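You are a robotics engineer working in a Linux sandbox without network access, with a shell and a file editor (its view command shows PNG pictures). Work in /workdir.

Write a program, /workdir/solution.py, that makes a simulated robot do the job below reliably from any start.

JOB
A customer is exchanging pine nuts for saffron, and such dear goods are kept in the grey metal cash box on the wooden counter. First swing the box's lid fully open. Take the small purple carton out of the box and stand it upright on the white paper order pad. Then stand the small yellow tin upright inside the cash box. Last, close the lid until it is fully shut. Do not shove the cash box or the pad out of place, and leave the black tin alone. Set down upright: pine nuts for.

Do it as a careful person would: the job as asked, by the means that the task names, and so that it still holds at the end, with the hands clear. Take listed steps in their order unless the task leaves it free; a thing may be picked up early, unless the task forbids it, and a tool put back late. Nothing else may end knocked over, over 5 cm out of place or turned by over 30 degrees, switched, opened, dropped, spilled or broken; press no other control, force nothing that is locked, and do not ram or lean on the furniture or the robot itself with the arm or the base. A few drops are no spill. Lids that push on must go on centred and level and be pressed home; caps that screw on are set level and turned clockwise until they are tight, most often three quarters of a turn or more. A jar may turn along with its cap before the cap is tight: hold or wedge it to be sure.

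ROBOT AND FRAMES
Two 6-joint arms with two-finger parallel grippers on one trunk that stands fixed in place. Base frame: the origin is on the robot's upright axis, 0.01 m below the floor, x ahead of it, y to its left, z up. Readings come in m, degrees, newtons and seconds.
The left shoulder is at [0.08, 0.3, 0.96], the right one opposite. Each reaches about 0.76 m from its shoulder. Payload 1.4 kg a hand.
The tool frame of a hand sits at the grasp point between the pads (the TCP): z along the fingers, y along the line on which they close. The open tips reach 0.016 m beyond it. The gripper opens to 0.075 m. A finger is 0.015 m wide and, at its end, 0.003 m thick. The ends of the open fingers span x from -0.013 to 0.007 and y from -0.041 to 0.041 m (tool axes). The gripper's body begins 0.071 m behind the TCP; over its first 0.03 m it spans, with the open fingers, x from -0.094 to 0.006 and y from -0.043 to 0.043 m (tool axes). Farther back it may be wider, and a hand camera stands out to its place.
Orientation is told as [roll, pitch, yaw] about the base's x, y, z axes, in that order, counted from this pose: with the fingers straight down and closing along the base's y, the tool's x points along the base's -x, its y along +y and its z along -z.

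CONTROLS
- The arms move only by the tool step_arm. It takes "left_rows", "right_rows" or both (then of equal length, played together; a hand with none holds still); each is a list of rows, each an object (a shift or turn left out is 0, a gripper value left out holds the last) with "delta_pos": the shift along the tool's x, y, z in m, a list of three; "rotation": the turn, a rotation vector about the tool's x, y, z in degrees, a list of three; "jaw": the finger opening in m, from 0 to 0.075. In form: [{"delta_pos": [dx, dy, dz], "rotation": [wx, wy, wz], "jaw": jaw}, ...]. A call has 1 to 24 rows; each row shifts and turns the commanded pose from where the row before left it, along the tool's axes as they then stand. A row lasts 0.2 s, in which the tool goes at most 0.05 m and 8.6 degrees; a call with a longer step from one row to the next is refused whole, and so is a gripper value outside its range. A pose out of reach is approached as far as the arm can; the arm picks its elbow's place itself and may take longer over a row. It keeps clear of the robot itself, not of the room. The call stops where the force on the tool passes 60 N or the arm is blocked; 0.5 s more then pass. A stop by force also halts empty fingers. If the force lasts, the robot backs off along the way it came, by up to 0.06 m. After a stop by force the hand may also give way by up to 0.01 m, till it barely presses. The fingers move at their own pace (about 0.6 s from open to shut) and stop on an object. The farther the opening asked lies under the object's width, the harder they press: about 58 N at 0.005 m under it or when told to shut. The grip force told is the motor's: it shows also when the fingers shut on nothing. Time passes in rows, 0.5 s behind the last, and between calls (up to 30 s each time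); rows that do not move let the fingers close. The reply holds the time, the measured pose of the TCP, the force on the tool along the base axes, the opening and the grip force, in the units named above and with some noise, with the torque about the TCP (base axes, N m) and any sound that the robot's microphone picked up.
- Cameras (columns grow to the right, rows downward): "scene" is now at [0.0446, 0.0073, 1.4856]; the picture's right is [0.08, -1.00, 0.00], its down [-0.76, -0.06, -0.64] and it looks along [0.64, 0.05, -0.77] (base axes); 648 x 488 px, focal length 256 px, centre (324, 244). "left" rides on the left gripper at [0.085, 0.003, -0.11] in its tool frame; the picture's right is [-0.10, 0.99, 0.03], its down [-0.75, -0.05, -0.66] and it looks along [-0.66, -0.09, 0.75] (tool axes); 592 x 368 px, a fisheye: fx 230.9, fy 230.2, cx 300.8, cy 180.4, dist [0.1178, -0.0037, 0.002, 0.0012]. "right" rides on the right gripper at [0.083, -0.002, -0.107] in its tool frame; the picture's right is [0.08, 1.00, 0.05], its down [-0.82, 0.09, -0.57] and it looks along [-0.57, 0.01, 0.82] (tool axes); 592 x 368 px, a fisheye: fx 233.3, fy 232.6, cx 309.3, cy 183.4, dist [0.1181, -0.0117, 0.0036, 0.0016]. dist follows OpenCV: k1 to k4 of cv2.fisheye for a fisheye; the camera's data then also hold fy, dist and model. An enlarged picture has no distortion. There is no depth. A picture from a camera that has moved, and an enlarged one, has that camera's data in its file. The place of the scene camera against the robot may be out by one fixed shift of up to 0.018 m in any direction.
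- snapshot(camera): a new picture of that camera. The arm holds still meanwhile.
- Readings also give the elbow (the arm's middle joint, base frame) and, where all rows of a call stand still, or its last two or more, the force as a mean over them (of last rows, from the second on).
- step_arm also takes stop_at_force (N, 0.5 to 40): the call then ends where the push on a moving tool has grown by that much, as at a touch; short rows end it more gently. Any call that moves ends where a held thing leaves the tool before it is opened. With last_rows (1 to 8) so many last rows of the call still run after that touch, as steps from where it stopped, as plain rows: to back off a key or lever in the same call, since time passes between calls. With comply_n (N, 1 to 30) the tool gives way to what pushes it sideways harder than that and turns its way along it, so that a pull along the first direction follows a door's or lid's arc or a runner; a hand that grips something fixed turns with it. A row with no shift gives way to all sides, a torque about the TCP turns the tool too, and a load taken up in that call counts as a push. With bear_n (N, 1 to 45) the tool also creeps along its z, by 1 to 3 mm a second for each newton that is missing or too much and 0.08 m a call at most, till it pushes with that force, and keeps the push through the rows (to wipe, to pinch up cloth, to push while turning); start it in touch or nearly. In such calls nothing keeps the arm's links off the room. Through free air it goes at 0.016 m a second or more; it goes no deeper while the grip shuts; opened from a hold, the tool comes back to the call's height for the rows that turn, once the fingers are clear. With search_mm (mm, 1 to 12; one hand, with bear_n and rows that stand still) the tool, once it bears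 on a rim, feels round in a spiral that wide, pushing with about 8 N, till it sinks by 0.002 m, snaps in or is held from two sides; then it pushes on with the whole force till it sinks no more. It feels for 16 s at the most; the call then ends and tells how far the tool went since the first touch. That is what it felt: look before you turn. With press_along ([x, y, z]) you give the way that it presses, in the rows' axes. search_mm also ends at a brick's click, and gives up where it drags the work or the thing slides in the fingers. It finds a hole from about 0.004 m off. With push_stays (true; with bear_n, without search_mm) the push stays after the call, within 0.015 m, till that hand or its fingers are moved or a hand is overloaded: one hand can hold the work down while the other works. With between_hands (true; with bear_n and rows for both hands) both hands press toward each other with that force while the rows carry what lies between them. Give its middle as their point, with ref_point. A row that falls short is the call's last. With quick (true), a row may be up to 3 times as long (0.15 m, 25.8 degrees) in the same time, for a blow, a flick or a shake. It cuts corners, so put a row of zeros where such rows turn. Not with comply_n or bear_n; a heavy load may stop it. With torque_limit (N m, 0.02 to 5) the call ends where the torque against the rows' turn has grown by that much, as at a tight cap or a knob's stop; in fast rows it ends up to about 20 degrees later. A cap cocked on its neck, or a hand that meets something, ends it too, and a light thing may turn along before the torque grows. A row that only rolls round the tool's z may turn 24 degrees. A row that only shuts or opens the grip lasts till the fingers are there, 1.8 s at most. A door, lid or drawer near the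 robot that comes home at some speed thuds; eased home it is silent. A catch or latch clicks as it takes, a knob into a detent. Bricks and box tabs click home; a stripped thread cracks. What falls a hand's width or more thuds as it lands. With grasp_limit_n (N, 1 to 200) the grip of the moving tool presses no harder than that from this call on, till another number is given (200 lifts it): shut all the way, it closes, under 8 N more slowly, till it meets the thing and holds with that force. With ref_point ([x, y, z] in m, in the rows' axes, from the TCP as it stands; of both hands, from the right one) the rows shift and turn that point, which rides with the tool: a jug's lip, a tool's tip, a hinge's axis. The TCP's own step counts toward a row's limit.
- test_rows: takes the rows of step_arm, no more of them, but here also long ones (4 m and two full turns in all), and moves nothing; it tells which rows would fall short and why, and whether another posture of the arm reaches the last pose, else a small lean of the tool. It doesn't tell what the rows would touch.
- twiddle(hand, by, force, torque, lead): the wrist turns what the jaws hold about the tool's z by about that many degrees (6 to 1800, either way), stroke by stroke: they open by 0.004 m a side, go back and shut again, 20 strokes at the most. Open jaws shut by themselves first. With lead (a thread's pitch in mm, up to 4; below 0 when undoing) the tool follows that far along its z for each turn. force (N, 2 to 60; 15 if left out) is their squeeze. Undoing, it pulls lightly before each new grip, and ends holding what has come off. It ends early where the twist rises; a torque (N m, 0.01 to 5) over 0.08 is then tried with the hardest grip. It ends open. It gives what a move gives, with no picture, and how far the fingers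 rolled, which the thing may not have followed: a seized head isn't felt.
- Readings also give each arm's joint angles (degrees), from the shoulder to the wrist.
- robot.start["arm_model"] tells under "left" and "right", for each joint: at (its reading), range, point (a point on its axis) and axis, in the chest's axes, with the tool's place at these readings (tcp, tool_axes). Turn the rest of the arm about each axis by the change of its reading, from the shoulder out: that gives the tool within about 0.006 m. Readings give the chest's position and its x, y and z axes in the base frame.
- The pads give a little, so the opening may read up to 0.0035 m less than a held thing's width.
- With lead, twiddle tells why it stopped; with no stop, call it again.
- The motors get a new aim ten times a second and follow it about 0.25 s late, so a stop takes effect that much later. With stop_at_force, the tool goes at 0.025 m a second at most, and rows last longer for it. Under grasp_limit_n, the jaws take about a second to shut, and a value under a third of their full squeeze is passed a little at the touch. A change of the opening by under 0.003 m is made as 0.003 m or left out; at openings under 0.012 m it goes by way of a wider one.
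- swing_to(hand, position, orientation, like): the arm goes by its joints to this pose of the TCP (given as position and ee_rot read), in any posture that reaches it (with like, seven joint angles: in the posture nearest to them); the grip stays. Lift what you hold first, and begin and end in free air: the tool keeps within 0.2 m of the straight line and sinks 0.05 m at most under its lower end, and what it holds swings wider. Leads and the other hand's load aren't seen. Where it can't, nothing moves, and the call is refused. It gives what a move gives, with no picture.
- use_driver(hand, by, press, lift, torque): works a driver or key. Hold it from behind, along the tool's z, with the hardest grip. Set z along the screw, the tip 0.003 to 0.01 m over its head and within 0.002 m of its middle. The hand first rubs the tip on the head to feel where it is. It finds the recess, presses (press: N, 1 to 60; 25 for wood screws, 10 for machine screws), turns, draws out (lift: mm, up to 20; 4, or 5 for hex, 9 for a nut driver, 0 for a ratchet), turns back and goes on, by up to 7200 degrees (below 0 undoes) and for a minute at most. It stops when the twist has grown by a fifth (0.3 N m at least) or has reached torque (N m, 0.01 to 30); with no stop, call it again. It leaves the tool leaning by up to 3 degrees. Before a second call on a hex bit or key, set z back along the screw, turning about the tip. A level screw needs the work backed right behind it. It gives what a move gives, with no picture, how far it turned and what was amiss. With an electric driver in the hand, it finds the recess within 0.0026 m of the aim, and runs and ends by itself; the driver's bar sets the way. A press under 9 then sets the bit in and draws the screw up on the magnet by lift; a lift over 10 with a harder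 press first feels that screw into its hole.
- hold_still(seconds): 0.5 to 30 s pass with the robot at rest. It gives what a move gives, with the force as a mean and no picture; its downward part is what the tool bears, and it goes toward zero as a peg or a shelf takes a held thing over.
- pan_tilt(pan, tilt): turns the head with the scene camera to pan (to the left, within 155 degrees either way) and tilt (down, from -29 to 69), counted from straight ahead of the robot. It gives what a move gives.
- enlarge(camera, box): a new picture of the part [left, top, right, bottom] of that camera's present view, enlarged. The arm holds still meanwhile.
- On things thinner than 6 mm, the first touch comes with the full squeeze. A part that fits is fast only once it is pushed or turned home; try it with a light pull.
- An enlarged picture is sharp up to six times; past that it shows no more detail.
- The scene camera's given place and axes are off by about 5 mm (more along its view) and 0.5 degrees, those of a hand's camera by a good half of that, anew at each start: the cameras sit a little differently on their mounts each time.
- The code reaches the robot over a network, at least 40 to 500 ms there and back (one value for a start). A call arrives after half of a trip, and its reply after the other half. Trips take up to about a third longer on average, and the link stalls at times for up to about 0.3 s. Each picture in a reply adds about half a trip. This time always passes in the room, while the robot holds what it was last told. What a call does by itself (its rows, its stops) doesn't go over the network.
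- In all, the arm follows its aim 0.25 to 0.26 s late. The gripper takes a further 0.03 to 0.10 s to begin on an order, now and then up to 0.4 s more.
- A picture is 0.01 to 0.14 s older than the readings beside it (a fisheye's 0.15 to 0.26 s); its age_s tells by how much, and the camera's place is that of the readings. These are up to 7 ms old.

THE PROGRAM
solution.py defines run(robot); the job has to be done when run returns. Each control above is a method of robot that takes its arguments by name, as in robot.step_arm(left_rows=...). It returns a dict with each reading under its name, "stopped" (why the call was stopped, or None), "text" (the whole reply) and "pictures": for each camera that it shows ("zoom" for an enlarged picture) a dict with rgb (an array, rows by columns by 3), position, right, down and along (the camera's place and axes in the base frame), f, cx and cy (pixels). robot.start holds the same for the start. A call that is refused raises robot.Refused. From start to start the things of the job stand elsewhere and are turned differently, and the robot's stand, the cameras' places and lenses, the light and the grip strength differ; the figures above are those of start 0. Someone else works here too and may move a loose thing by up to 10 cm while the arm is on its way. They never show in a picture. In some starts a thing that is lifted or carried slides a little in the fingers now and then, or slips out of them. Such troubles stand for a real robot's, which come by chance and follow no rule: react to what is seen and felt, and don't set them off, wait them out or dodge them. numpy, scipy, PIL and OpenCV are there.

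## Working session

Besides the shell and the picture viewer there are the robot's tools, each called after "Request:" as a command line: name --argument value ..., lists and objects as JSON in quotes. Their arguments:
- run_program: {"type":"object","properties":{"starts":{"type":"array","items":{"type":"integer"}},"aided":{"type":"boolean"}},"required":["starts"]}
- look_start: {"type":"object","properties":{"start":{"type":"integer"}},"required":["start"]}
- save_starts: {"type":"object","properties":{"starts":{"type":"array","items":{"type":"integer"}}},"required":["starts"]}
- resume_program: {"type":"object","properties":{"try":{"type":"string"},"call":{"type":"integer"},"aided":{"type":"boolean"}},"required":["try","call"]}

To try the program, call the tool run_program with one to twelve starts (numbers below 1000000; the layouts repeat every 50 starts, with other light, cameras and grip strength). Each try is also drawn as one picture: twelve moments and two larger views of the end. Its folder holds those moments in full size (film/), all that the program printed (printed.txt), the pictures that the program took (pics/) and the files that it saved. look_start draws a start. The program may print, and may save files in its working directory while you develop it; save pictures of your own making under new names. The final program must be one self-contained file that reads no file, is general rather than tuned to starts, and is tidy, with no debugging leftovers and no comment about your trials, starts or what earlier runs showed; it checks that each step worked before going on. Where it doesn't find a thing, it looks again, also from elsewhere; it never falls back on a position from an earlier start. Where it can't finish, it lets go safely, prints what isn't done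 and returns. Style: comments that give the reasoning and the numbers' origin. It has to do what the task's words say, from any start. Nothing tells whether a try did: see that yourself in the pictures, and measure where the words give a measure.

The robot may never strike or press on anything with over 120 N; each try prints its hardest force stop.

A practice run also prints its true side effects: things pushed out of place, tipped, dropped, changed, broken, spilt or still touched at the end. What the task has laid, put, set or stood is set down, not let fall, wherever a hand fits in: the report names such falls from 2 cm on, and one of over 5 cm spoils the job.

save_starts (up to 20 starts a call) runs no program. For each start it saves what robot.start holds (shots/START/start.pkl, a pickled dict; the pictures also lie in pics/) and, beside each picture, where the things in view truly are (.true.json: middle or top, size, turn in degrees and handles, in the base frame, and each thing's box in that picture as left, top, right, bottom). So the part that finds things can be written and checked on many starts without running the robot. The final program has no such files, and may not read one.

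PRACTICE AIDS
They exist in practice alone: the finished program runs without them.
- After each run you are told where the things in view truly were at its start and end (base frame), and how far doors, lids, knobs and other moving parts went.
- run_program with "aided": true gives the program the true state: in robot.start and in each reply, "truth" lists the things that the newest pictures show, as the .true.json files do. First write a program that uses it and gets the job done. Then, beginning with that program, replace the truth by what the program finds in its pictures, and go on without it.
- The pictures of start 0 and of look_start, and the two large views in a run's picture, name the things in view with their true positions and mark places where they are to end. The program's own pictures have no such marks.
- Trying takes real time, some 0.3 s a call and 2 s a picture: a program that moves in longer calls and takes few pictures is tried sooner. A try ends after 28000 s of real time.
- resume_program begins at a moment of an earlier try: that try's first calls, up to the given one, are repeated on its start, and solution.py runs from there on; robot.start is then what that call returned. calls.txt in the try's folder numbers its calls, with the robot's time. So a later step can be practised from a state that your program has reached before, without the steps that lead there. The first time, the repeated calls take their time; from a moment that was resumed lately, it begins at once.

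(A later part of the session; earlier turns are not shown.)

```bash
cd /workdir && sed -n 1,560p solution.py
```

```text
"""Exchange the saffron carton in the cash box for the tin of pine nuts.

1. Open the lid. Its catch holds more than the box weighs, so the left hand
   keeps the box down by the seam while the right one tugs at the lid's lip.
   The left hand then leads the lid to its stop.
2. Stand the purple carton on the order pad.
3. Stand the yellow tin in the box.
4. Let the lid down and see that its catch clicks.

The head camera finds the things by colour and outline. The arms are soft and
misread their pose, so each hand takes its last aim with its own camera and
finds heights by touch. Forces come from aiming the soft joints beyond the pose.
After each step the head looks again; what has slipped or been moved is found
anew and, if it lies, stood up.

Lengths are in m, angles in degrees and forces in N, in the base frame.
"""

from collections import namedtuple
from contextlib import suppress
from itertools import product

import cv2
import numpy as np
from scipy.interpolate import RegularGridInterpolator
from scipy.ndimage import distance_transform_edt, gaussian_filter1d, label, map_coordinates
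from scipy.optimize import least_squares
from scipy.spatial.transform import Rotation

UP = np.array([0.0, 0.0, 1.0])
COUNTER = 0.90              # a shop counter's usual height; each hand corrects it by sight and touch


class Failure(Exception):
    """A step that cannot be finished."""


# ---------------------------------------------------------------- geometry

def unit(vector):
    vector = np.asarray(vector, float)
    return vector / np.linalg.norm(vector)


def rotvec(matrix):
    return Rotation.from_matrix(matrix).as_rotvec(degrees=True)


def from_rotvec(degrees):
    return cv2.Rodrigues(np.radians(degrees))[0]


def turn(axis, degrees):
    return from_rotvec(unit(axis) * degrees)


def level(heading):
    """The level unit vector with this heading (degrees left of straight ahead)."""
    return np.array([np.cos(np.radians(heading)), np.sin(np.radians(heading)), 0])


def heading_of(vector):
    return np.degrees(np.arctan2(vector[1], vector[0]))


def wrap(degrees, period=360):
    return (degrees + period / 2) % period - period / 2


def ramp(values, zero, one):
    return np.clip((values - zero) / (one - zero), 0, 1)


def grid(xs, ys, zs):
    return np.array(list(product(xs, ys, zs)), float)


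# ---------------------------------------------------------------- pictures

WOOD = (0.24, 0.30)         # the counter's red and yellow, on the scale that View explains


def densest(samples, start, width):
    """The densest spot of a cloud of samples near start (mean shift)."""
    spot = np.array(start, float)
    for factor in (3, 2, 2, 1, 1, 1, 1):
        weight = np.exp(-0.5 * (((samples - spot) / (factor * width)) ** 2).sum(1)) + 1e-30
        spot = weight @ samples / weight.sum()
    return spot


class View:
    """A picture with its camera and with colours that the light does not change.

    red = ln(R/G) and yellow = ln(G/B) are counted from the picture's commonest
    tint, which is the grey of wall, box and robot. On that scale the tin's label
    lies near (0.16, 0.6) and the carton near (0.43, -0.4). The colour tests ramp
    from 0 to 1 about halfway between a thing and what surrounds it.
    """

    def __init__(self, picture, whole=None):
        self.picture = picture
        self.eye = np.array(picture["position"], float)
        self.axes = np.column_stack([picture[name] for name in ("right", "down", "along")])
        # The offset of 6 grey levels keeps the grain of dark parts from looking coloured.
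        log = np.log(cv2.GaussianBlur(picture["rgb"].astype(np.float32), (0, 0), 0.7) + 6)
        tint = log[..., :2] - log[..., 1:]
        self.grey = whole.grey if whole else densest(tint[::3, ::3][log[::3, ::3, 1] > 3], (0, 0), 0.04)
        self.red, self.yellow = np.moveaxis(tint - self.grey, 2, 0)
        self.wood = ramp(np.minimum(self.red / WOOD[0], self.yellow / WOOD[1]), 0.15, 0.75)
        wooden = self.wood >= 0.8 * self.wood.max()
        self.wood_tint = whole.wood_tint if whole else densest(tint[wooden][::9] - self.grey, WOOD, 0.04)
        # Brightness counts from the wood's own, which takes the exposure out.
        self.light = log.mean(2) - np.percentile(log.mean(2)[wooden], 60)

    def pixels(self, points):
        camera = self.picture
        x, y, z = np.moveaxis((points - self.eye) @ self.axes, -1, 0)
        if camera.get("model") == "fisheye":
            radius = np.hypot(x, y) + 1e-12
            angle = np.arctan2(radius, z)
            scale = angle * np.polyval([*camera["dist"][::-1], 1], angle ** 2) / radius
        else:
            scale = 1 / np.maximum(z, 1e-3)
        return camera["cx"] + camera["f"] * x * scale, camera["cy"] + camera.get("fy", camera["f"]) * y * scale

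    def shows(self, point):
        return not np.isnan(self.sample(self.light, point[None], np.nan)).any()

    def sample(self, image, points, outside=0.0):
        columns, rows = self.pixels(points)
        return map_coordinates(image, [rows, columns], order=1, cval=outside)


class Screen:
    """The plane through a point that faces an eye; outlines are compared on it, in metres."""

    def __init__(self, eye, point):
        self.eye, self.point = eye, point
        self.distance = np.linalg.norm(point - eye)
        self.normal = unit(point - eye)
        across = unit(np.cross(self.normal, UP))
        self.axes = np.array([across, np.cross(across, self.normal)])

    def flat(self, points):
        rays = points - self.eye
        return rays @ self.axes.T * (self.distance / (rays @ self.normal))[..., None]

    def solid(self, flat):
        return self.point + flat @ self.axes

    def hull(self, points):
        flat = self.flat(points)
        return flat[cv2.convexHull(flat.astype(np.float32), returnPoints=False)[:, 0]]


def along_outline(polygon, count):
    """Evenly spaced points on a counter-clockwise polygon, and the outward normals there."""
    sides = np.roll(polygon, -1, 0) - polygon
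    lengths = np.linalg.norm(sides, axis=1) + 1e-12
    ends = np.cumsum(lengths)
    at = (np.arange(count) + 0.5) / count * ends[-1]
    side = np.searchsorted(ends, at)
    forward = sides[side] / lengths[side, None]
    points = polygon[side] + forward * (at - ends[side] + lengths[side])[:, None]
    return points, forward[:, ::-1] * [1, -1]


def beyond_outline(polygon, points):
    """Signed distance of points from a counter-clockwise polygon (outside is positive)."""
    sides = np.roll(polygon, -1, 0) - polygon
    offsets = points[:, None] - polygon
    share = np.clip((offsets * sides).sum(2) / ((sides ** 2).sum(1) + 1e-18), 0, 1)
    gaps = np.linalg.norm(offsets - share[..., None] * sides, axis=2)
    outward = np.sign(offsets[..., 0] * sides[:, 1] - offsets[..., 1] * sides[:, 0])
    return (gaps * outward)[np.arange(len(points)), gaps.argmin(1)]


def rounded_rectangle(half_x, half_y, radius, height):
    angles = np.radians([corner + step for corner in (0, 90, 180, 270) for step in (1, 30, 60, 89)])
    cos, sin = np.cos(angles), np.sin(angles)
    return np.column_stack([np.sign(cos) * (half_x - radius) + radius * cos,
                            np.sign(sin) * (half_y - radius) + radius * sin,
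                            np.full(len(angles), height)])


# ---------------------------------------------------------------- things

# How a thing may lie, as a turn from upright.
UPRIGHT, ON_FACE, ON_SIDE, ON_HEAD = (0, 0, 0), (0, 90, 0), (-90, 0, 0), (0, 180, 0)
# How far a rough match may be off (see Thing.fitted). The head cannot tell heights, so it finds
# the size; a hand takes that over, and finds the height and its own lean.
HEAD_FREEDOM, HAND_FREEDOM = (0.02, 0.02, 0, 10, 0.04, 0), (0.02, 0.02, 0.02, 8, 0.01, 5)


class Thing:
    """A thing on the counter: the middle of its foot, its heading, its size against the usual one and how it lies.

    A kind of thing gives its shape and its colour. The usual sizes only start
    the fit; place, heading and size all come from the pictures.
    """

    least_score = 0.4       # a perfect match scores 1; print and partial cover take from that
    apartness = 1           # how much its own colour just outside the outline speaks against a match

    def __init__(self, foot, heading=0.0, scale=1.0, lie=UPRIGHT):
        self.foot, self.heading, self.scale, self.lie = np.array(foot, float), heading, scale, lie
        self.axes = turn(UP, heading) @ from_rotvec(lie)
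        self.extent = scale * abs(from_rotvec(lie)) @ self.size
        self.height = self.extent[2]
        self.middle = self.foot + UP * self.height / 2

    @staticmethod
    def headings(lie=UPRIGHT):
        """The headings that look different from each other."""
        return range(-90, 90 if lie in (UPRIGHT, ON_HEAD) else 270, 15)

    def moved(self, shift):
        return type(self)(self.foot + shift, self.heading, self.scale, self.lie)

    def at(self, local):
        """A point of the upright, usual-size shape in the base frame."""
        return self.middle + self.scale * (local - UP * self.size[2] / 2) @ self.axes.T

    def covers(self, points, margin=0.0):
        """Whether the points lie over the thing's footprint, by at least the margin."""
        local = (points - self.foot) @ turn(UP, self.heading)
        return bool((abs(local[..., :2]) < self.extent[:2] / 2 - margin).all())

    def points(self):
        return self.at(grid(np.linspace(-0.5, 0.5, 3), np.linspace(-0.5, 0.5, 5), (0, 0.5, 1)) * self.size)

    def outline(self, screen):
        return screen.hull(self.points())

    def doubt(self, view):
        """What speaks against a match, beyond its colour."""
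        return 0.0

    def best_shift(self, view, image, directions, reach):
        """Slide the outline along two directions to where it is fullest of the thing's colour."""
        screen = Screen(view.eye, self.middle)
        rim, normals = along_outline(self.outline(screen), 36)
        step = min(self.size[:2]) / 12
        centre = rim.mean(0)
        inside, outside = np.vstack([rim - step * normals, (rim[::2] + centre) / 2]), rim + 1.5 * step * normals
        # The upper part counts more, since the box's wall may hide the lower one.
        weights = 1 + (inside[:, 1] - centre[1]) / np.ptp(rim[:, 1])
        steps = np.arange(-(reach // step), reach // step + 1) * step
        shifts = np.stack(np.meshgrid(steps, steps), -1).reshape(-1, 2) @ directions
        scores = (view.sample(image, screen.solid(inside) + shifts[:, None]) @ weights / weights.sum()
                  - self.apartness * view.sample(image, screen.solid(outside) + shifts[:, None]).mean(1))
        return scores.max(), self.moved(shifts[scores.argmax()])

    def edges(self, view, image, reach):
        """Points in space on the rays where the thing's colour ends, near its outline."""
        screen = Screen(view.eye, self.middle)
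        rim, normals = along_outline(self.outline(screen), 120)
        offsets = np.linspace(-1.5, 1.5, 61) * reach
        lines = rim[:, None] + offsets[:, None] * normals[:, None]
        profiles = view.sample(image, screen.solid(lines), outside=np.nan)
        seen = ~np.isnan(profiles).any(1)
        profiles = gaussian_filter1d(np.nan_to_num(profiles), 0.7, axis=0, mode="wrap")
        fall = -gaussian_filter1d(profiles, 2.5, axis=1, order=1, mode="nearest")
        best = (fall * np.exp(-0.5 * (offsets / (1.5 * reach)) ** 2)).argmax(1)
        before = np.arange(len(offsets)) < best[:, None]
        drop = (profiles * before).max(1) - np.where(before, 1, profiles).min(1)
        return screen.solid(lines[np.arange(len(rim)), best][seen & (drop > 0.45)])

    def fitted(self, view, image, freedom):
        """Fit the outline to the colour's edges.

        freedom is how far x, y, z, heading, scale and lean (about its own x) may plausibly be off.
        Returns the fitted thing and the share of its outline that was seen.
        """
        start, freedom = np.array([*self.foot, self.heading, self.scale, self.lie[0]]), np.array(freedom)
        screen = Screen(view.eye, self.middle)
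        # An edge is good to half a pixel, the shape itself to 0.6 mm.
        noise = max(0.0006, 0.5 * screen.distance / view.picture["f"])

        def varied(change):
            values = start + change * freedom
            return type(self)(values[:3], *values[3:5], (values[5], *self.lie[1:]))

        def misfit(change):
            gaps = beyond_outline(varied(change).outline(screen), edges) / noise
            # Stray edges count little (Cauchy), and neighbouring points err together (0.3).
            return np.r_[0.3 * np.sign(gaps) * np.sqrt(np.log1p((gaps / slack) ** 2)) * slack, change]

        change = np.zeros(6)
        for part in (1, 0.7, 0.4, 0.3):
            reach = max(part * min(self.size[:2]) / 6, 2.5 * noise)
            slack = max(1, reach / noise / 4)
            edges = screen.flat(varied(change).edges(view, image, reach))
            if len(edges) < 15:
                return self, 0.0
            change = least_squares(misfit, change, diff_step=1e-3, max_nfev=15).x
        gaps = beyond_outline(varied(change).outline(screen), edges)
        return varied(change), (abs(gaps) < 3 * noise).sum() / 120

    def as_it_lies(self, view):
        return self.fitted(view, self.colour(view), HEAD_FREEDOM)


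class Box(Thing):
    """The shut cash box. Its own x runs from the lock to the hinge, its y to the left."""

    name = "cash box"
    size = (0.168, 0.250, 0.087)
    HINGE = np.array([0.0855, 0, 0.055])    # just behind the top of the rear wall
    STOP = 105              # the lid's angle when it is fully open

    @staticmethod
    def headings(lie=UPRIGHT):
        return range(-45, 46, 5)

    def lock(self):
        """It stands 4 mm proud of the front wall, with its lower edge 2 cm up."""
        return Lock(self.at((-0.088, 0, 0.020)), self.heading, self.scale)

    def cloud(self, angle):
        """Points on the walls and on the lid when that is so far open."""
        walls = along_outline(rounded_rectangle(0.082, 0.123, 0.002, 0)[:, :2], 100)[0]
        lid = grid(np.linspace(-0.09, 0.08, 15), np.linspace(-0.127, 0.127, 21), (self.HINGE[2], self.size[2]))
        return self.at([*((x, y, z) for x, y in walls for z in (0, 0.03, self.HINGE[2])),
                        *(self.HINGE + (lid - self.HINGE) @ turn([0, 1, 0], angle).T)])

    def points(self):
        """Its corners are rounded and its top is bevelled; the lowest 12 mm lie in shadow."""
        x, y, z = self.size
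        return self.at(np.vstack([rounded_rectangle(x / 2, y / 2, 0.008, 0.012),
                                  rounded_rectangle(x / 2, y / 2, 0.008, z - 0.010),
                                  rounded_rectangle(x / 2 - 0.010, y / 2 - 0.010, 0.008, z)]))

    @staticmethod
    def colour(view):
        """Grey, and lighter than the robot or the black tin."""
        return (1 - view.wood) * ramp(view.light, -0.55, -0.25)


class Pad(Thing):
    name = "order pad"
    size = (0.090, 0.127, 0.008)

    @staticmethod
    def colour(view):
        """White paper, or the red strip that binds it."""
        return np.maximum(ramp(view.light, 0.15, 0.65) * (1 - view.wood), ramp(view.red - view.yellow, 0.2, 0.5))

    def is_gone(self, view):
        """Whether wood shows where the pad should be."""
        spots = self.at(grid(np.linspace(-0.4, 0.4, 7), np.linspace(-0.4, 0.4, 9), [1]) * self.size)
        return view.sample(view.wood, spots).mean() > 0.15

    def doubt(self, view):
        """Unlike other white or red patches, the pad has wood all round it."""
        ring = along_outline(rounded_rectangle(0.06, 0.08, 0.01, 0)[:, :2], 40)[0]
        return 0.5 * (1 - view.sample(view.wood, self.at(np.pad(ring, ((0, 0), (0, 1))))).mean())


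class Goods(Thing):
    """A thing that is carried, and so may slip and fall over. A band of print round its sides tells its top."""

    least_score = 0.25      # much of them is print

    def bites(self):
        """Where the TCP may go: how far past the thing's middle, and how far below its top.

        With the first a short aim still grips it and it hangs plumb; others are for the end of the reach.
        """
        return [(0.004, 0.022)]

    def holds(self):
        """The headings from which a hand can take it, each with the width between the jaws."""
        return [(self.heading + 90 * quarter, round(self.extent[1 - quarter % 2], 4)) for quarter in range(4)]

    def legibility(self, view, ink):
        """1 if the print shows where it should, -1 if at the other end, 0 if at neither or at both."""
        half_x, half_y, middle = np.divide(self.size, 2)
        ring, normals = along_outline(rounded_rectangle(half_x, half_y, self.corner, 0)[:, :2], 100)
        ring = ring[normals @ (unit(view.eye - self.middle) @ self.axes)[:2] > 0.2]
        band = np.array([(x, y, share * self.size[2] - middle) for x, y in ring
                         for share in np.linspace(*self.band, 8)]).reshape(-1, 3)
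        right, wrong = (view.sample(ink, self.at(band * [1, 1, end] + middle * UP)).sum() for end in (1, -1))
        return (right - wrong) / (right + wrong + 0.05 * len(band) + 1)

    def as_it_lies(self, view):
        """Fit it in each way that it may lie. It is upright unless outline and print clearly speak against that."""
        image, ink = self.colour(view), self.ink(view)

        def fit(lie):
            matches = [type(self)(self.foot, heading, 1, lie).best_shift(view, image, np.eye(3)[:2], 0.04)
                       for heading in self.headings(lie)]
            thing = max(matches, key=lambda match: match[0] + 0.2 * match[1].legibility(view, ink))[1]
            thing, share = thing.fitted(view, image, HEAD_FREEDOM)
            return share + 0.5 * thing.legibility(view, ink) + 0.2 * (lie == UPRIGHT), thing, share

        return max(map(fit, self.lies), key=lambda result: result[0])[1:]


class Carton(Goods):
    name = "purple carton"
    size, corner = (0.035, 0.066, 0.060), 0.001
    lies = UPRIGHT, ON_FACE, ON_SIDE, ON_HEAD
    band = 0.15, 0.4        # shares of its height
    squeeze = 10            # ample for its weight, and little enough for thin card

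    def bites(self):
        """Its sides are flat, so its near upper corner will do."""
        return [*super().bites(), (-0.012, 0.014)]

    @staticmethod
    def colour(view):
        """Purple: more red and more blue than green."""
        return ramp(np.minimum(view.red, -view.yellow), 0.05, 0.25) * ramp(view.red, 0.95, 0.75)

    @staticmethod
    def ink(view):
        """The orange picture on its lower half."""
        return ramp(view.red, 0.45, 0.65) * ramp(view.yellow, -0.15, 0.15)


class Tin(Goods):
    name = "yellow tin"
    size, corner = (0.046, 0.046, 0.0595), 0.023
    lies = UPRIGHT, ON_FACE, ON_HEAD
    band = 0.76, 0.88
    squeeze = 25            # sheet metal bears it, and the pads touch it only along a line

    @staticmethod
    def headings(lie=UPRIGHT):
        return Thing.headings(lie) if lie == ON_FACE else (0,)

    def bites(self):
        """Lying, it can be taken near its end."""
        return [*super().bites(), *([(-0.016, 0.022)] if self.lie == ON_FACE else [])]

    def holds(self):
        if self.lie == ON_FACE:
            return super().holds()
        return [(heading, round(self.extent[0], 4)) for heading in range(-105, 106, 15)]

    @staticmethod
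    def colour(view):
        """Yellower for its redness than the wood, whose own hue changes with the light."""
        hue = np.clip(view.wood_tint[1] / max(view.wood_tint[0], 0.1), 1.15, 1.8)
        return ramp(view.yellow - hue * np.maximum(view.red, 0.08), 0.06, 0.18)

    @staticmethod
    def ink(view):
        """The brown name under its top."""
        return ramp(view.red, 0.25, 0.45) * ramp(view.yellow, 0.35, 0.55)

    def outline(self, screen):
        """The near side of the label; the metal top and rims have no colour of their own."""
        towards = (screen.eye - self.middle) @ self.axes / self.scale
        spread = np.degrees(np.arccos(min(self.corner / np.hypot(*towards[:2]), 0.9)))
        arc = np.array([self.corner * level(heading_of(towards) + angle) for angle in np.linspace(-spread, spread, 15)])
        return screen.flat(self.at(np.vstack([arc + 0.07 * self.size[2] * UP, arc[::-1] + 0.93 * self.size[2] * UP])))


class Lock(Thing):
    """The shiny disc in the middle of the box's front wall, just under the lid's lip. It mirrors the wood."""

    size = (0.020, 0.020, 0.020)
    least_score = 0.3
    apartness = 2           # or a corner of the counter would pass for it

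    @staticmethod
    def colour(view):
        """Warm, but not plain red."""
        return ramp(view.red + view.yellow, 0.12, 0.4) * ramp(view.red - view.yellow, 0.6, 0.35)

    def points(self):
        radius = self.size[2] / 2
        return self.at(rounded_rectangle(radius, radius, radius, 0)[:, ::-1] + [0, 0, radius])


def search(view, kind):
    """The best match for a kind of thing on the part of the counter that the arms reach, or None."""
    image = kind.colour(view)
    spots = grid(np.arange(0.33, 0.8, 0.12), np.arange(-0.5, 0.35, 0.12), [COUNTER])
    matches = [kind(spot, heading).best_shift(view, image, np.eye(3)[:2], 0.06)
               for spot in spots for heading in kind.headings()]
    score, thing = max(matches, key=lambda match: match[0] - match[1].doubt(view))
    return thing if score > kind.least_score else None


# ---------------------------------------------------------------- arms

OPEN = 0.075                # widest opening of the jaws
TIP = 0.016                 # the fingertips lie this far beyond the TCP
CAMERA = np.array([0.092, 0, -0.13])    # the hand camera's housing: a 2 cm cube on a thin rod, behind the lens
HAND_DOWN = np.diag([-1.0, 1.0, -1.0])


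def hand_axes(heading, tilt, roll=0):
    """Tool axes with the fingers raised by tilt from straight down toward heading.

    With no roll the jaws close level and the camera hangs under the hand; with
    a roll of 90 degrees either way one finger lies above the other.
    """
    return turn(UP, heading) @ turn([0, 1, 0], -tilt) @ HAND_DOWN @ turn(UP, roll)


def hand_gap(points, position, axes, opening):
    """How far a hand stays from the points.

    The shape follows the gripper's given measures; the parts behind the fingers
    count 1 cm larger than they are, for the error of the hand's turn.
    """
    local = (points - position) @ axes
    x, y, back = local[:, 0], abs(local[:, 1]), -local[:, 2]
    half_width = np.interp(back, (-TIP, 0.02, 0.07, 0.11, 0.14), (0.003, 0.011, 0.035, 0.035, 0.02)) + opening / 2
    bulge = np.interp(back, (-TIP, 0.02, 0.06), (0.013, 0.035, 0.104))
    body = np.max([-TIP - back, back - 0.28, y - half_width, x - 0.007, -x - bulge], axis=0)
    rod = np.linalg.norm([x - np.clip(x, 0, CAMERA[0]), y, back + CAMERA[2]], axis=0) - 0.015
    return min(body.min(), rod.min(), np.linalg.norm(local - CAMERA, axis=1).min() - 0.025)


class Arm:
    """One arm: its kinematics, the pose it was told (aim) and the pose it reads."""

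    # Lengths and joint ranges as robot.start["arm_model"] gives them. The elbow
    # is straight at 13.75 degrees and is kept 5 degrees short of that.
    SHOULDER, UPPER, FORE, WRIST, KINK = 0.02, 0.264, 0.2522, 0.074, 13.75
    TOOL = np.array([0.044, 0.0, 0.1663])
    LOWEST = np.array([-100, -60, 19, -88, -88, -118])
    HIGHEST = np.array([100, 100, 175, 88, 88, 118])
    # N m per radian: the motors' torque against the joints' lag behind the aim.
    STIFFNESS = np.array([80, 80, 80, 10, 10, 10])

    def __init__(self, robot, side):
        self.robot, self.side = robot, side
        self.outward = 1 if side == "left" else -1
        # The first joint's axis, just behind the shoulder.
        self.base = np.array([0.06, 0.3 * self.outward, 0.96])
        # The stance at rest: above all things, and beside the head camera's view of them.
        self.home = np.array([*(self.base + [0.22, 0.13 * self.outward, 0.16]), 30 * self.outward, 30])
        self.heard, self.squint, self.was_stopped = "", 0.0, False
        # Where this arm finds things, less where the head camera sees them.
        self.offset = self.doubted_offset = np.zeros(3)
        self.read(robot.start)
        self.aim, self.aim_axes = self.position, self.axes

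    def read(self, reply):
        """Take in a reply; False if the call was stopped, which sets the aim back to the hand."""
        self.position = np.array(reply[f"{self.side}_position"])
        self.axes = Rotation.from_euler("xyz", reply[f"{self.side}_ee_rot"], degrees=True).as_matrix() @ HAND_DOWN
        self.width, self.squeeze = reply[f"{self.side}_width"], reply[f"{self.side}_finger_force"]
        self.posture = list(reply[f"{self.side}_joint angles"])
        self.heard += "".join(line for line in reply["text"].splitlines() if line.startswith("heard"))
        if reply.get("stopped"):
            self.aim, self.aim_axes, self.was_stopped = self.position, self.axes, True
        return not reply.get("stopped")

    def joints(self, position, axes):
        """The joint angles for a pose of the TCP; the elbow loses a degree for each mm out of reach."""
        wrist = position - axes @ self.TOOL - self.base
        out, across = level(heading_of(wrist)), level(heading_of(wrist) + 90)
```

```bash
cd /workdir && sed -n 561,1110p solution.py
```

```text
        thumb, fingers = axes[:, 0], axes[:, 2]
        link = unit(fingers - (fingers @ across) * across)
        square = np.cross(across, link)
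        far, high = (wrist - self.WRIST * link) @ out - self.SHOULDER, wrist[2] - self.WRIST * link[2]
        stretch = (far ** 2 + high ** 2 - self.UPPER ** 2 - self.FORE ** 2) / (2 * self.UPPER * self.FORE)
        bend = np.arccos(max(stretch, -1)) if stretch < 1 else 2.25 * (1 - stretch)
        shoulder = heading_of((high, far)) - heading_of((self.UPPER + self.FORE * np.cos(bend),
                                                         self.FORE * np.sin(bend)))
        elbow = np.degrees(bend) + self.KINK
        return np.array([heading_of(wrist), shoulder, elbow,
                         heading_of((link[2], link @ out)) % 360 - shoulder - elbow,
                         np.degrees(np.arcsin(fingers @ across)),
                         heading_of((square @ thumb, np.cross(square, thumb) @ fingers))])

    def pose(self, joints):
        """The pose of the TCP at these joint angles."""
        out, across = level(joints[0]), level(joints[0] + 90)
        upper, fore, link = (turn(across, angle) @ UP for angle in np.cumsum(joints[1:4]) - [0, self.KINK, 0])
        square = np.cross(across, link)
        fingers = turn(square, -joints[4]) @ link
        thumb = turn(fingers, joints[5]) @ square
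        axes = np.column_stack([thumb, np.cross(fingers, thumb), fingers])
        wrist = self.base + self.SHOULDER * out + self.UPPER * upper + self.FORE * fore + self.WRIST * link
        return wrist + axes @ self.TOOL, axes

    def bearing_of(self, point):
        return heading_of(point - self.base)

    def slack(self, poses):
        """How many degrees the joints stay from their limits in all of the poses."""
        joints = np.array([self.joints(*pose) for pose in poses])
        return np.minimum(joints - self.LOWEST, self.HIGHEST - joints).min()

    def lag(self, position, axes, force, point=(0, 0, 0)):
        """By how many degrees the soft joints give way when a point of the hand exerts a force."""
        joints = self.joints(position, axes)
        places = [origin + turned @ point for origin, turned in map(self.pose, [joints, *(joints + 0.01 * np.eye(6))])]
        return np.degrees((np.array(places[1:]) - places[0]) @ force / np.radians(0.01) / self.STIFFNESS)

    def pushing(self, position, axes, force, point=(0, 0, 0)):
        """The aim at which the hand exerts a force while it stays in this pose."""
        joints = self.joints(position, axes) + self.lag(position, axes, force, point)
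        return self.pose(np.clip(joints, self.LOWEST, self.HIGHEST))

    def rows(self, poses, step, degrees, jaw=None):
        """The rows that lead the aim through the poses, step metres and so many degrees a row at most."""
        rows = []
        for (start, start_axes), (position, axes) in zip([(self.aim, self.aim_axes), *poses], poses):
            whole_turn = rotvec(start_axes.T @ axes)
            count = int(max(np.linalg.norm(position - start) / step, np.linalg.norm(whole_turn) / degrees)) + 1
            for done in range(count):
                now = start_axes @ from_rotvec(whole_turn * done / count)
                rows.append({"delta_pos": ((position - start) @ now / count).tolist(),
                             "rotation": (whole_turn / count).tolist(),
                             **({} if jaw is None else {"jaw": float(jaw)})})
        return rows

    def follow(self, poses, step=0.03, jaw=None, **options):
        """Go through the poses, as far as the joints' ranges allow. False if the robot stopped the move."""
        # A row that falls short would leave the robot with another aim than the one noted here.
        poses = [self.attainable(*pose) for pose in poses]
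        # The robot takes 8.6 degrees a row and 24 rows a call.
        rows = self.rows(poses, step, 8, jaw)
        self.aim, self.aim_axes = poses[-1]
        return all(self.read(self.robot.step_arm(**{f"{self.side}_rows": rows[first:first + 24]}, **options))
                   for first in range(0, len(rows), 24))

    def move(self, position, axes=None, **options):
        return self.follow([(position, self.aim_axes if axes is None else axes)], **options)

    def shift(self, by, **options):
        return self.move(self.aim + by, **options)

    def set_jaws(self, opening, **options):
        return self.move(self.aim, jaw=opening, **options)

    def settle(self, position, tolerance, along):
        """Work off the joints' friction until the hand reads the position along some directions."""
        for _ in range(10):
            miss = along.T @ along @ (position - self.position)
            distance = np.linalg.norm(miss)
            # An aim that leads by 16 mm has overcome all friction, so then something is in the way.
            if distance < tolerance or (self.aim - self.position) @ miss > 0.016 * distance:
                break
            self.shift(unit(miss) * np.clip(distance, 1.8 * tolerance, 0.006))

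    def reachable(self, position, axes, spare=2):
        """The position, drawn toward the shoulder until the elbow has some degrees to spare.

        Level jaws first slide back by 5 cm, along the sides of what stands between them.
        """
        inward, across = -level(self.bearing_of(position)), axes[:, 1]
        slides = abs(across[2]) < 0.1 and abs(inward @ across) < 0.75
        for way in [unit(inward - slides * (inward @ across) * across)] * 50 + [inward] * 250:
            if self.joints(position, axes)[2] >= self.LOWEST[2] + spare:
                break
            position = position + 0.001 * way
        return position

    def attainable(self, position, axes):
        """The pose, brought within the joints' ranges; the hand's turn gives way before its place does."""
        for _ in range(3):
            joints = self.joints(self.reachable(position, axes, 0), axes)
            reached, axes = self.pose(np.clip(joints, self.LOWEST, self.HIGHEST))
        return reached, axes

    def lower(self, target, steer=0.0):
        """Creep down to the target's height; False if the hand is held up before.

        The force reading drowns in the joints' friction, but the position is
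        steady to 0.1 mm: at a touch the hand stays behind its aim, and 8 mm of
        that press with 1 to 2 N.
        """
        top, lags = self.position[2], [self.position[2] - self.aim[2]]
        while self.position[2] > target[2] + 0.002:
            step = np.clip(steer * (target - self.position), -0.004, 0.004) * [1, 1, 0] - 0.004 * UP
            stuck = self.position[2] > top - 0.003 and self.aim[2] > top - 0.008
            moved = self.move(self.reachable(self.aim + step, self.aim_axes))
            # At first the joints stick, until the aim leads by some mm.
            lags = [*([] if stuck else lags), self.position[2] - self.aim[2]]
            if not moved or lags[-1] - min(lags[-6:]) > 0.012:
                return False
        return True

    def travel(self, position, axes, **options):
        """Go to a pose through free air, by the joints, never lower than the lower end."""
        start, end = self.joints(self.aim, self.aim_axes), self.joints(position, axes)
        floor = min(self.aim[2], position[2])
        poses = [self.pose(joints) for joints in np.linspace(start, end, int(abs(end - start).max() / 6) + 2)[1:]]
        done = self.follow([(np.maximum(point, [-9, -9, floor]), turned) for point, turned in poses], **options)
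        # Friction accounts for 1 cm at most. Beyond that the robot has cut the move short and
        # taken the pose it reached as its aim.
        if np.linalg.norm(self.aim - self.position) > 0.02:
            self.aim, self.aim_axes = self.position, self.axes
            return False
        return done

    def park(self):
        """Rise clear of the counter and swing out of the head camera's sight."""
        position = self.home[:3]
        if self.aim[2] < position[2] - 0.06:
            heading = heading_of(self.aim - self.base)
            risen = self.aim - 0.02 * level(heading) + (position[2] - 0.04 - self.aim[2]) * UP
            # High up the wrist cannot keep the fingers pointing down.
            self.move(risen, self.aim_axes if self.slack([(risen, self.aim_axes)]) > 0 else hand_axes(heading, 30))
        self.travel(position, hand_axes(*self.home[3:]), step=0.045)
        self.renew_aim()

    def renew_aim(self):
        """Tell the aim outright, in free air. Rows only shift it, and a stop under load leaves it up to 2 cm off."""
        angles = Rotation.from_matrix(self.aim_axes @ HAND_DOWN).as_euler("xyz", degrees=True)
        with suppress(self.robot.Refused):
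            self.was_stopped = not self.read(self.robot.swing_to(
                hand=self.side, position=self.aim.tolist(), orientation=angles.tolist(), like=self.posture))

    def withdraw(self):
        """Back off along the fingers, then park."""
        backs = [(self.aim - back * self.aim_axes[:, 2], self.aim_axes) for back in (0.015, 0.03, 0.045, 0.06)]
        self.follow([(self.aim, self.aim_axes), *(pose for pose in backs if self.slack([pose]) > 0)], step=0.015)
        self.park()

    def finger_misses(self, view, side):
        """How far along the jaws a dark finger's inner edge shows from where it is, at twelve points."""
        across = np.arange(-0.008, 0.008, 0.0002)
        lines = np.array([[(-0.013 - 0.3 * (TIP - z), side * self.width / 2 + y, z) for y in across]
                          for z in np.linspace(-0.015, 0.008, 12)])
        light = view.sample(view.light, self.position + lines @ self.axes.T)
        return across[(side * gaussian_filter1d(light, 4, order=1, mode="nearest")).argmin(1)]

    def look(self):
        """The hand camera's view. Its given place is some mm off; along the jaws the fingers show by how much."""
        # The picture is up to 0.26 s older than its pose: let the arm come to rest.
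        self.read(self.robot.hold_still(seconds=0.5))
        view = View(self.robot.snapshot(camera=self.side)["pictures"][self.side])
        middles = (self.finger_misses(view, -1) + self.finger_misses(view, 1)) / 2
        # Against a dark background the edges scatter; then the last value holds.
        if (abs(middles - np.median(middles)) < 0.0005).mean() > 0.7:
            self.squint = np.median(middles)
        view.eye -= self.squint * self.axes[:, 1]
        return view


def both_rows(aims):
    """One row a hand for each entry of aims, which gives both arms a pose."""
    return {f"{arm.side}_rows": arm.rows([aim[arm] for aim in aims], np.inf, np.inf) for arm in aims[0]}


def can_pass(aims):
    """Whether the robot lets both arms' aims go this way; it keeps them clear of each other."""
    return "short" not in next(iter(aims[0])).robot.test_rows(**both_rows(aims))["text"]


def play(aims, **options):
    """Move both arms through the aims. False if the robot stopped the move."""
    reply = next(iter(aims[0])).robot.step_arm(**both_rows(aims), **options)
    for arm, (arm.aim, arm.aim_axes) in aims[-1].items():
        arm.read(reply)
    return not reply["stopped"]


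def move_together(aim, degrees=1.5):
    """Lead both arms to a new aim at the same pace, with so many degrees a row for the fastest joint.

    If the aims would meet on the way, the shoulders bow apart by some degrees. False if even that does not help.
    """
    spans = {arm: (arm.joints(arm.aim, arm.aim_axes), arm.joints(*pose)) for arm, pose in aim.items()}
    count = min(int(max(abs(end - start).max() for start, end in spans.values()) / degrees) + 1, 24)
    for bow in np.outer(range(4), np.eye(6)[0]):
        aims = [{arm: arm.pose(start + (end - start) * share + arm.outward * bow * np.sin(np.pi * share))
                 for arm, (start, end) in spans.items()} for share in np.arange(1, count + 1) / count]
        if can_pass(aims):
            return play(aims)
    return False


# ---------------------------------------------------------------- the head camera

class Head:
    """The scene camera. It has no depth, so it places things as if the counter were COUNTER high."""

    def __init__(self, robot):
        self.robot = robot
        self.view = None

    def look(self, pan=-8, tilt=50):
        """Unless told otherwise, at the middle of the part of the counter that the arms reach."""
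        self.robot.pan_tilt(pan=pan, tilt=tilt)
        self.view = View(self.robot.snapshot(camera="scene")["pictures"]["scene"])

    def close_up(self, point, width):
        """An enlarged picture that is so many metres wide at the point."""
        view = self.view
        rows, columns = view.light.shape
        half = np.array([1, rows / columns]) * view.picture["f"] * width / 2 / np.linalg.norm(point - view.eye)
        middle = np.clip(view.pixels(point), half, [columns, rows] - half)
        box = [int(edge) for edge in (*(middle - half), *(middle + half))]
        return View(self.robot.enlarge(camera="scene", box=box)["pictures"]["zoom"], view)

    def find(self, kind):
        """The thing in the present view, or None unless a quarter of its outline shows."""
        thing = search(self.view, kind)
        if thing is None:
            return None
        near = self.close_up(thing.middle, max(kind.size) + 0.25)
        thing, share = thing.as_it_lies(near)
        return thing if share > 0.25 else None

    def rear_edge(self, box):
        """The change of colour across the shut box's rear edge, in steps of 0.2 mm, where no arm hides it."""
        strip = box.at(grid(np.arange(0.05, 0.13, 0.0002), np.linspace(-0.11, -0.04, 40), [Box.size[2]]))
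        view = self.close_up(strip.mean(0), 0.3)
        return gaussian_filter1d(view.sample(Box.colour(view), strip).reshape(-1, 40).mean(1), 4, order=1)

    def sees_lid_up(self, box):
        """The lid rests only shut or at its stop, and there it hides the wood behind the box."""
        self.look()
        strip = box.at(grid(np.linspace(0.11, 0.14, 6), np.linspace(-0.1, -0.03, 12), [Box.size[2]]))
        return self.view.sample(self.view.wood, strip).mean() < 0.4

    def lock_of(self, box):
        """The box's lock where it is now, or None."""
        view = self.close_up(box.lock().middle, 0.3)
        score, lock = box.lock().best_shift(view, Lock.colour(view), np.eye(3)[:2], 0.04)
        return lock if score > Lock.least_score else None


# ---------------------------------------------------------------- the lid

class LidHand:
    """A hand at the front of the cash box, with one finger above the other and the camera toward the other arm."""

    RIM = 0.170             # from the hinge to the lid's front wall

    def __init__(self, arm, head, box):
        self.arm, self.head = arm, head
        # The box as the head sees it, and as this arm's own readings place it.
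        self.seen = self.box = box
        self.ahead, self.leftward = level(box.heading), level(box.heading + 90)
        # The hand's heading against the box's, and how far left of the lock it works.
        self.skew = self.aside = 0

    def directions(self, angle):
        """Along the lid away from the hinge, and the way in which it opens."""
        swing = turn(self.leftward, angle)
        return swing @ -self.ahead, swing @ UP

    def rim(self, angle, inward=0.0):
        return (self.box.at(Box.HINGE) + self.aside * self.leftward
                + (self.RIM * self.box.scale - inward) * self.directions(angle)[0])

    def hand(self, point, tilt=80, deep=0.0, opening=OPEN):
        """The pose that has the lower fingertip so deep beyond the point."""
        axes = hand_axes(self.box.heading + self.skew, tilt, -90 * self.arm.outward)
        return point - axes @ self.lower_tip(opening) + deep * axes[:, 2], axes

    def lower_tip(self, opening):
        return np.array([0, self.arm.outward * opening / 2, TIP])

    def before(self, height, gap=0.0, *posture):
        """In front of the shut box; heights count from the seam between box and lid."""
        return self.hand(self.rim(0) - gap * self.ahead + height * UP, *posture)

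    def bearing(self, angle, pose, inward=0.0):
        """The aim that bears the lid's weight, 2.3 N at the rim and none at 75 degrees, where it balances."""
        outward, opening = self.directions(angle)
        return self.arm.pushing(*pose, 2.3 * np.cos(np.radians(angle + 15)) * opening - inward * outward)

    def aim_at_lock(self, reach):
        """Correct the box's place, sideways and in height, by where the hand's camera sees the lock."""
        view, lock = self.arm.look(), self.box.lock()
        score, seen = lock.best_shift(view, Lock.colour(view), np.array([self.leftward, UP]), reach)
        if score > Lock.least_score:
            self.box = self.box.moved(seen.foot - lock.foot)

    def touch(self, expected):
        """Creep up to the box; False if the finger misses it.

        The box slides at less force than the arm feels, but the head sees it move by 0.6 mm.
        """
        arm, edge = self.arm, self.head.rear_edge(self.seen)
        while (arm.aim - expected) @ self.ahead < 0.05 and arm.joints(arm.aim, arm.aim_axes)[2] > Arm.LOWEST[2] + 2:
            arm.shift(0.004 * self.ahead + np.clip(0.4 * (expected - arm.position), -0.002, 0.002) * UP)
            nudge = np.correlate(self.head.rear_edge(self.seen), edge, "full").argmax() - len(edge) + 1
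            if nudge >= 3:
                self.box = self.box.moved((arm.position - expected) @ self.ahead * self.ahead)
                self.seen = self.seen.moved(0.0002 * nudge * self.ahead)
                return True
        return False

    def follow_box(self, seen):
        """Keep up with a box that the head has seen move."""
        self.box, self.seen = self.box.moved(seen.foot - self.seen.foot), seen


class Lifter(LidHand):
    """The right hand: it pinches the lip above the lock, near its left end, to pull the catch open."""

    TILT = 85               # nearly level, so that the pads lie flat on the lip
    JAWS = 0.032            # the lip and 11 mm of play above and below it
    ASIDE = 0.016           # near the left hand, so that the two forces do not tip the box

    def at_lip(self, gap=0.0, above=0.0):
        """The lip is 10 mm thick and begins just above the seam."""
        self.aside = self.ASIDE
        return self.before(0.006 + above, gap, self.TILT, 0, 0)

    def is_clear_of(self, tin, least=0.015):
        return min(hand_gap(tin.points(), *self.at_lip(gap), self.JAWS) for gap in (0, 0.025, 0.05)) > least

    def clear_spots(self, spots, tin):
        """The nearest of the spots where the tin is well out of this hand's way and not in the other's."""
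        spots = [spot for spot in spots if (self.seen.foot - spot) @ self.leftward > 0.1
                 and self.is_clear_of(tin.moved(spot - tin.foot), 0.035)]
        return sorted(spots, key=lambda spot: np.linalg.norm(spot - tin.foot))[:12]

    def waiting(self):
        """A pose between the lip and the arm's park: drawn in, but with the wrist already bent."""
        arm = self.arm
        there, home = arm.joints(*self.at_lip(0.04, 0.08)), arm.joints(arm.home[:3], hand_axes(*arm.home[3:]))
        return arm.pose(there + (home - there) * [0.5, 1, 1, 0.4, 0, 0])

    def pinch_lip(self):
        arm = self.arm
        arm.travel(*self.waiting(), jaw=self.JAWS, step=0.045)
        arm.travel(*self.at_lip(0.04, 0.08))
        # At the lip's height the lower finger would hide the lock.
        arm.move(*self.at_lip(0.04, 0.05), step=0.015)
        self.aim_at_lock(0.055)
        for _ in range(4):
            arm.move(*self.at_lip(0.035, 0.018), step=0.015)
            self.aim_at_lock(0.028)
            arm.follow([self.at_lip(0.035), self.at_lip(0.02)], step=0.008)
            arm.settle(self.at_lip()[0], 0.0015, np.array([self.leftward, UP]))
            if self.touch(self.at_lip()[0]):
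                arm.set_jaws(0, grasp_limit_n=200)
                if 0.004 < arm.width < 0.015:
                    return True
                arm.set_jaws(self.JAWS)
            arm.move(*self.at_lip(0.035), step=0.015)
        return False

    def draw_back(self, place):
        """Each touch nudges the box ahead: bring it back to its place, and 8 mm more for the touches to come."""
        arm, start = self.arm, self.arm.position
        arm.settle(start + place - self.seen.foot - 0.008 * self.ahead, 0.001, self.ahead[None])
        arm.shift((arm.position - arm.aim) @ self.ahead * self.ahead)
        self.follow_box(self.seen.moved((arm.position - start) @ self.ahead * self.ahead))

    def let_go(self):
        """The camera lies under the other hand and has to come out sideways."""
        arm = self.arm
        arm.move(arm.position, arm.axes, step=0.004)
        arm.set_jaws(self.JAWS)
        arm.shift(-0.04 * arm.aim_axes[:, 2], step=0.01)
        arm.shift((self.at_lip(0, 0.09)[0] - arm.aim) * UP - 0.16 * self.leftward, step=0.02)
        arm.travel(*self.waiting())
        arm.park()


class Swinger(LidHand):
    """The left hand: it holds the box down while the catch is pulled, and swings the lid."""

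    DEPTH = 0.029           # from the lid's rim to the inside of its top
    NAIL_TILT = 43          # steep enough to press down on the box's wall, flat enough to enter the seam

    def __init__(self, arm, head, box):
        super().__init__(arm, head, box)

        def ease(skew):
            """Joints far from their limits, a straight wrist, and the open lid within reach of level fingers."""
            self.skew = skew
            slack = arm.slack([self.before(-0.04, 0.06), self.before(0.07, 0.06),
                               self.hooking(62, 0.02, 3), self.hooking(3, -0.04)])
            bend = abs(arm.joints(*self.before(0))[4])
            position, axes = self.stretched(self.rim(Box.STOP), 80, 0.02)
            short = max((self.hand(self.rim(Box.STOP), 103, 0.02)[0] - position) @ self.ahead, 0)
            return 4 * min(slack, 8) - 0.5 * max(bend, 25) - abs(skew) - 30 * axes[2, 2] - 2000 * short

        self.skew = self.swing_skew = max((-22, -15, -8, 0, 8, 15), key=ease)
        self.nail_skew = self.sag = 0

    def stretched(self, point, tilt, *fingers):
        """The hand's pose at a point, with the wrist lowered as far as the reach demands."""
        while tilt < 103 and self.arm.joints(*self.hand(point, tilt, *fingers))[2] < Arm.LOWEST[2] + 6:
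            tilt += 1
        position, axes = self.hand(point, tilt, *fingers)
        return self.arm.reachable(position, axes, 3), axes

    def hooking(self, angle, deep, pull=0.0, below=0.0, opening=OPEN):
        """The lower finger lies so deep under the lid's front wall, flat from 80 degrees on, and pulls it outward."""
        tilt = np.interp(angle, (0, 30, 62, 80, Box.STOP), (53, 82, 100, 100, 80))
        return self.bearing(angle, self.stretched(self.rim(angle, 0.003 + below), tilt, deep, opening), -pull)

    def locate(self):
        """Sight the lock and touch the wall beside it; False if the finger misses the box."""
        arm, self.skew, self.aside = self.arm, self.swing_skew, 0
        arm.travel(*self.before(0.07, 0.05), jaw=OPEN)
        arm.move(*self.before(0.01, 0.05))
        self.aim_at_lock(0.05)
        for gap in (0.04, 0.015, 0.015):
            arm.move(*self.before(-0.022, gap))
            touched, touch = self.touch(self.before(-0.022)[0]), arm.position
            arm.move(*self.before(-0.03, 0.025), step=0.01)
            # With the distance known the sighting gives the true height: was it the wall, not the lip?
            self.aim_at_lock(0.024)
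            if touched and -0.036 < (touch - self.before(0)[0])[2] < -0.006:
                break
        arm.park()
        return touched

    def at_seam(self, height, gap=0.0, aside=0.0):
        """The nail's pose: fingers steep, a finger's width beyond the end of the lip; flatter high up, for reach."""
        self.skew, self.aside = self.nail_skew, 0.052 + aside
        return self.before(height, gap, self.NAIL_TILT + 14 * ramp(height, 0.04, 0.09))

    def feel_top(self):
        """The fingers sag less when they point down, so the height is felt anew, on the lid's top."""
        arm, top = self.arm, self.at_seam(Box.size[2] - Box.HINGE[2], -0.025)[0]
        arm.travel(*self.at_seam(0.09, -0.025), jaw=OPEN)
        arm.move(top + 0.015 * UP, step=0.012)
        arm.lower(top - 0.05 * UP)
        self.sag = (top - arm.position)[2]
        self.box = self.box.moved(-self.sag * UP)
        arm.follow([self.at_seam(0.055, gap) for gap in (-0.025, 0.025)], step=0.012)

    def set_nail(self, aside):
        """Put the lower fingertip against the lid's wall, from where it can slide down into the seam."""
        arm, wall = self.arm, self.at_seam(0.012, 0, aside)
        arm.move(wall[0] - 0.025 * self.ahead, wall[1], step=0.012)
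        arm.settle(wall[0], 0.002, np.array([self.leftward, UP]))
        arm.follow([wall, arm.pushing(*wall, 2 * self.ahead - UP, self.lower_tip(OPEN))], step=0.005)

    def tip(self):
        """How far the lower fingertip is ahead of, left of and above its place in the seam."""
        return (self.arm.position + self.arm.axes @ self.lower_tip(OPEN) - self.rim(0)) @ turn(UP, self.box.heading)

    def swing_up(self, start):
        """Lead the lid right to its stop; falling there, it could throw the box over.

        The finger's friction brakes it. A pinch this deep would jam and lever the box about.
        The calls are short, so that the soft arm catches up with the arc in the pause after each.
        """
        arm, deep, poses = self.arm, self.DEPTH * self.box.scale, []
        for angle, self.skew in np.linspace((start + 5, self.skew), (56, self.swing_skew), 10):
            self.box = self.box.moved(self.sag / 10 * UP)
            poses.append(self.hooking(angle, np.interp(angle, (35, 56), (0.02, deep))))
        for part in (poses[:5], poses[5:]):
            arm.follow(part, step=0.01)
        for angles in ((62, 65), (71, 74), (78, 82), (86, 89), (92, 95), (98, 101), (104,)):
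            arm.follow([self.hooking(angle, deep, 2.5) for angle in angles], step=0.005)
        arm.move(*self.hooking(Box.STOP - 2, deep, below=0.025), step=0.005)
        arm.withdraw()

    def pinch(self, deep):
        """Take the open lid by its front wall; the lower finger goes first, so that it lies flat."""
        arm = self.arm
        arm.travel(*self.hooking(Box.STOP, -0.05, below=0.025), jaw=OPEN)
        arm.move(*self.hooking(Box.STOP, deep, below=0.025), step=0.008)
        for opening in (OPEN, 0.055, 0.035, 0.02):
            arm.move(*self.hooking(Box.STOP, deep, 1, opening=opening), jaw=opening, step=0.008, grasp_limit_n=20)
        arm.set_jaws(0)

    def let_down(self, deep):
        """Draw the lid past its balance, let it ride down on the lower finger and slip that out."""
        arm = self.arm
        for angles in ((103, 101), (98, 95), (91, 87), range(82, 59, -5)):
            arm.follow([self.hooking(angle, deep, 0.5, opening=0.012) for angle in angles], step=0.004, jaw=0)
        for opening in (0.035, 0.055, OPEN):
            arm.move(*self.hooking(58, deep, opening=opening), jaw=opening, step=0.008)
        arm.follow([self.hooking(angle, 0.017) for angle in range(54, 3, -5)], step=0.01)
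        arm.move(*self.hooking(2, -0.04), step=0.004)
        arm.park()

    def press(self, force):
        """Push down on the front of the lid."""
        arm = self.arm
        spot = self.box.at((-0.06, 0, Box.size[2]))
        axes = hand_axes(arm.bearing_of(spot), 50)
        arm.travel(spot + 0.06 * UP, axes, jaw=0.03)
        arm.follow([(spot + 0.01 * UP, axes), arm.pushing(spot, axes, -force * UP)], step=0.01)
        arm.move(spot + 0.07 * UP, axes)
        arm.park()

    def close(self):
        """Let the lid down, with a deeper pinch at each try, and press it if its weight has not made it click."""
        # Where the fingers would have to point upward to reach the lip, take the rim nearer to the arm.
        self.skew = self.swing_skew
        for self.aside in (0, 0.045, 0.09):
            if self.hooking(Box.STOP, 0.024)[1][2, 2] < 0.09:
                break
        for deep in (0.024, 0.032, 0.04, 0.05):
            self.arm.heard = ""
            self.pinch(deep)
            self.let_down(deep)
            if not self.head.sees_lid_up(self.seen):
                break
        else:
            raise Failure("the lid does not come down")
        for force in (6, 20):
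            if "click" not in self.arm.heard:
                self.press(force)
        if "click" not in self.arm.heard:
            raise Failure("the lid is down, but its catch was not heard to click")


class Catch:
    """Both hands' work on the catch.

    The catch holds up to three times the box's weight, and the shut lid covers
    all that the box could be held down by, save the top of its wall in the
```

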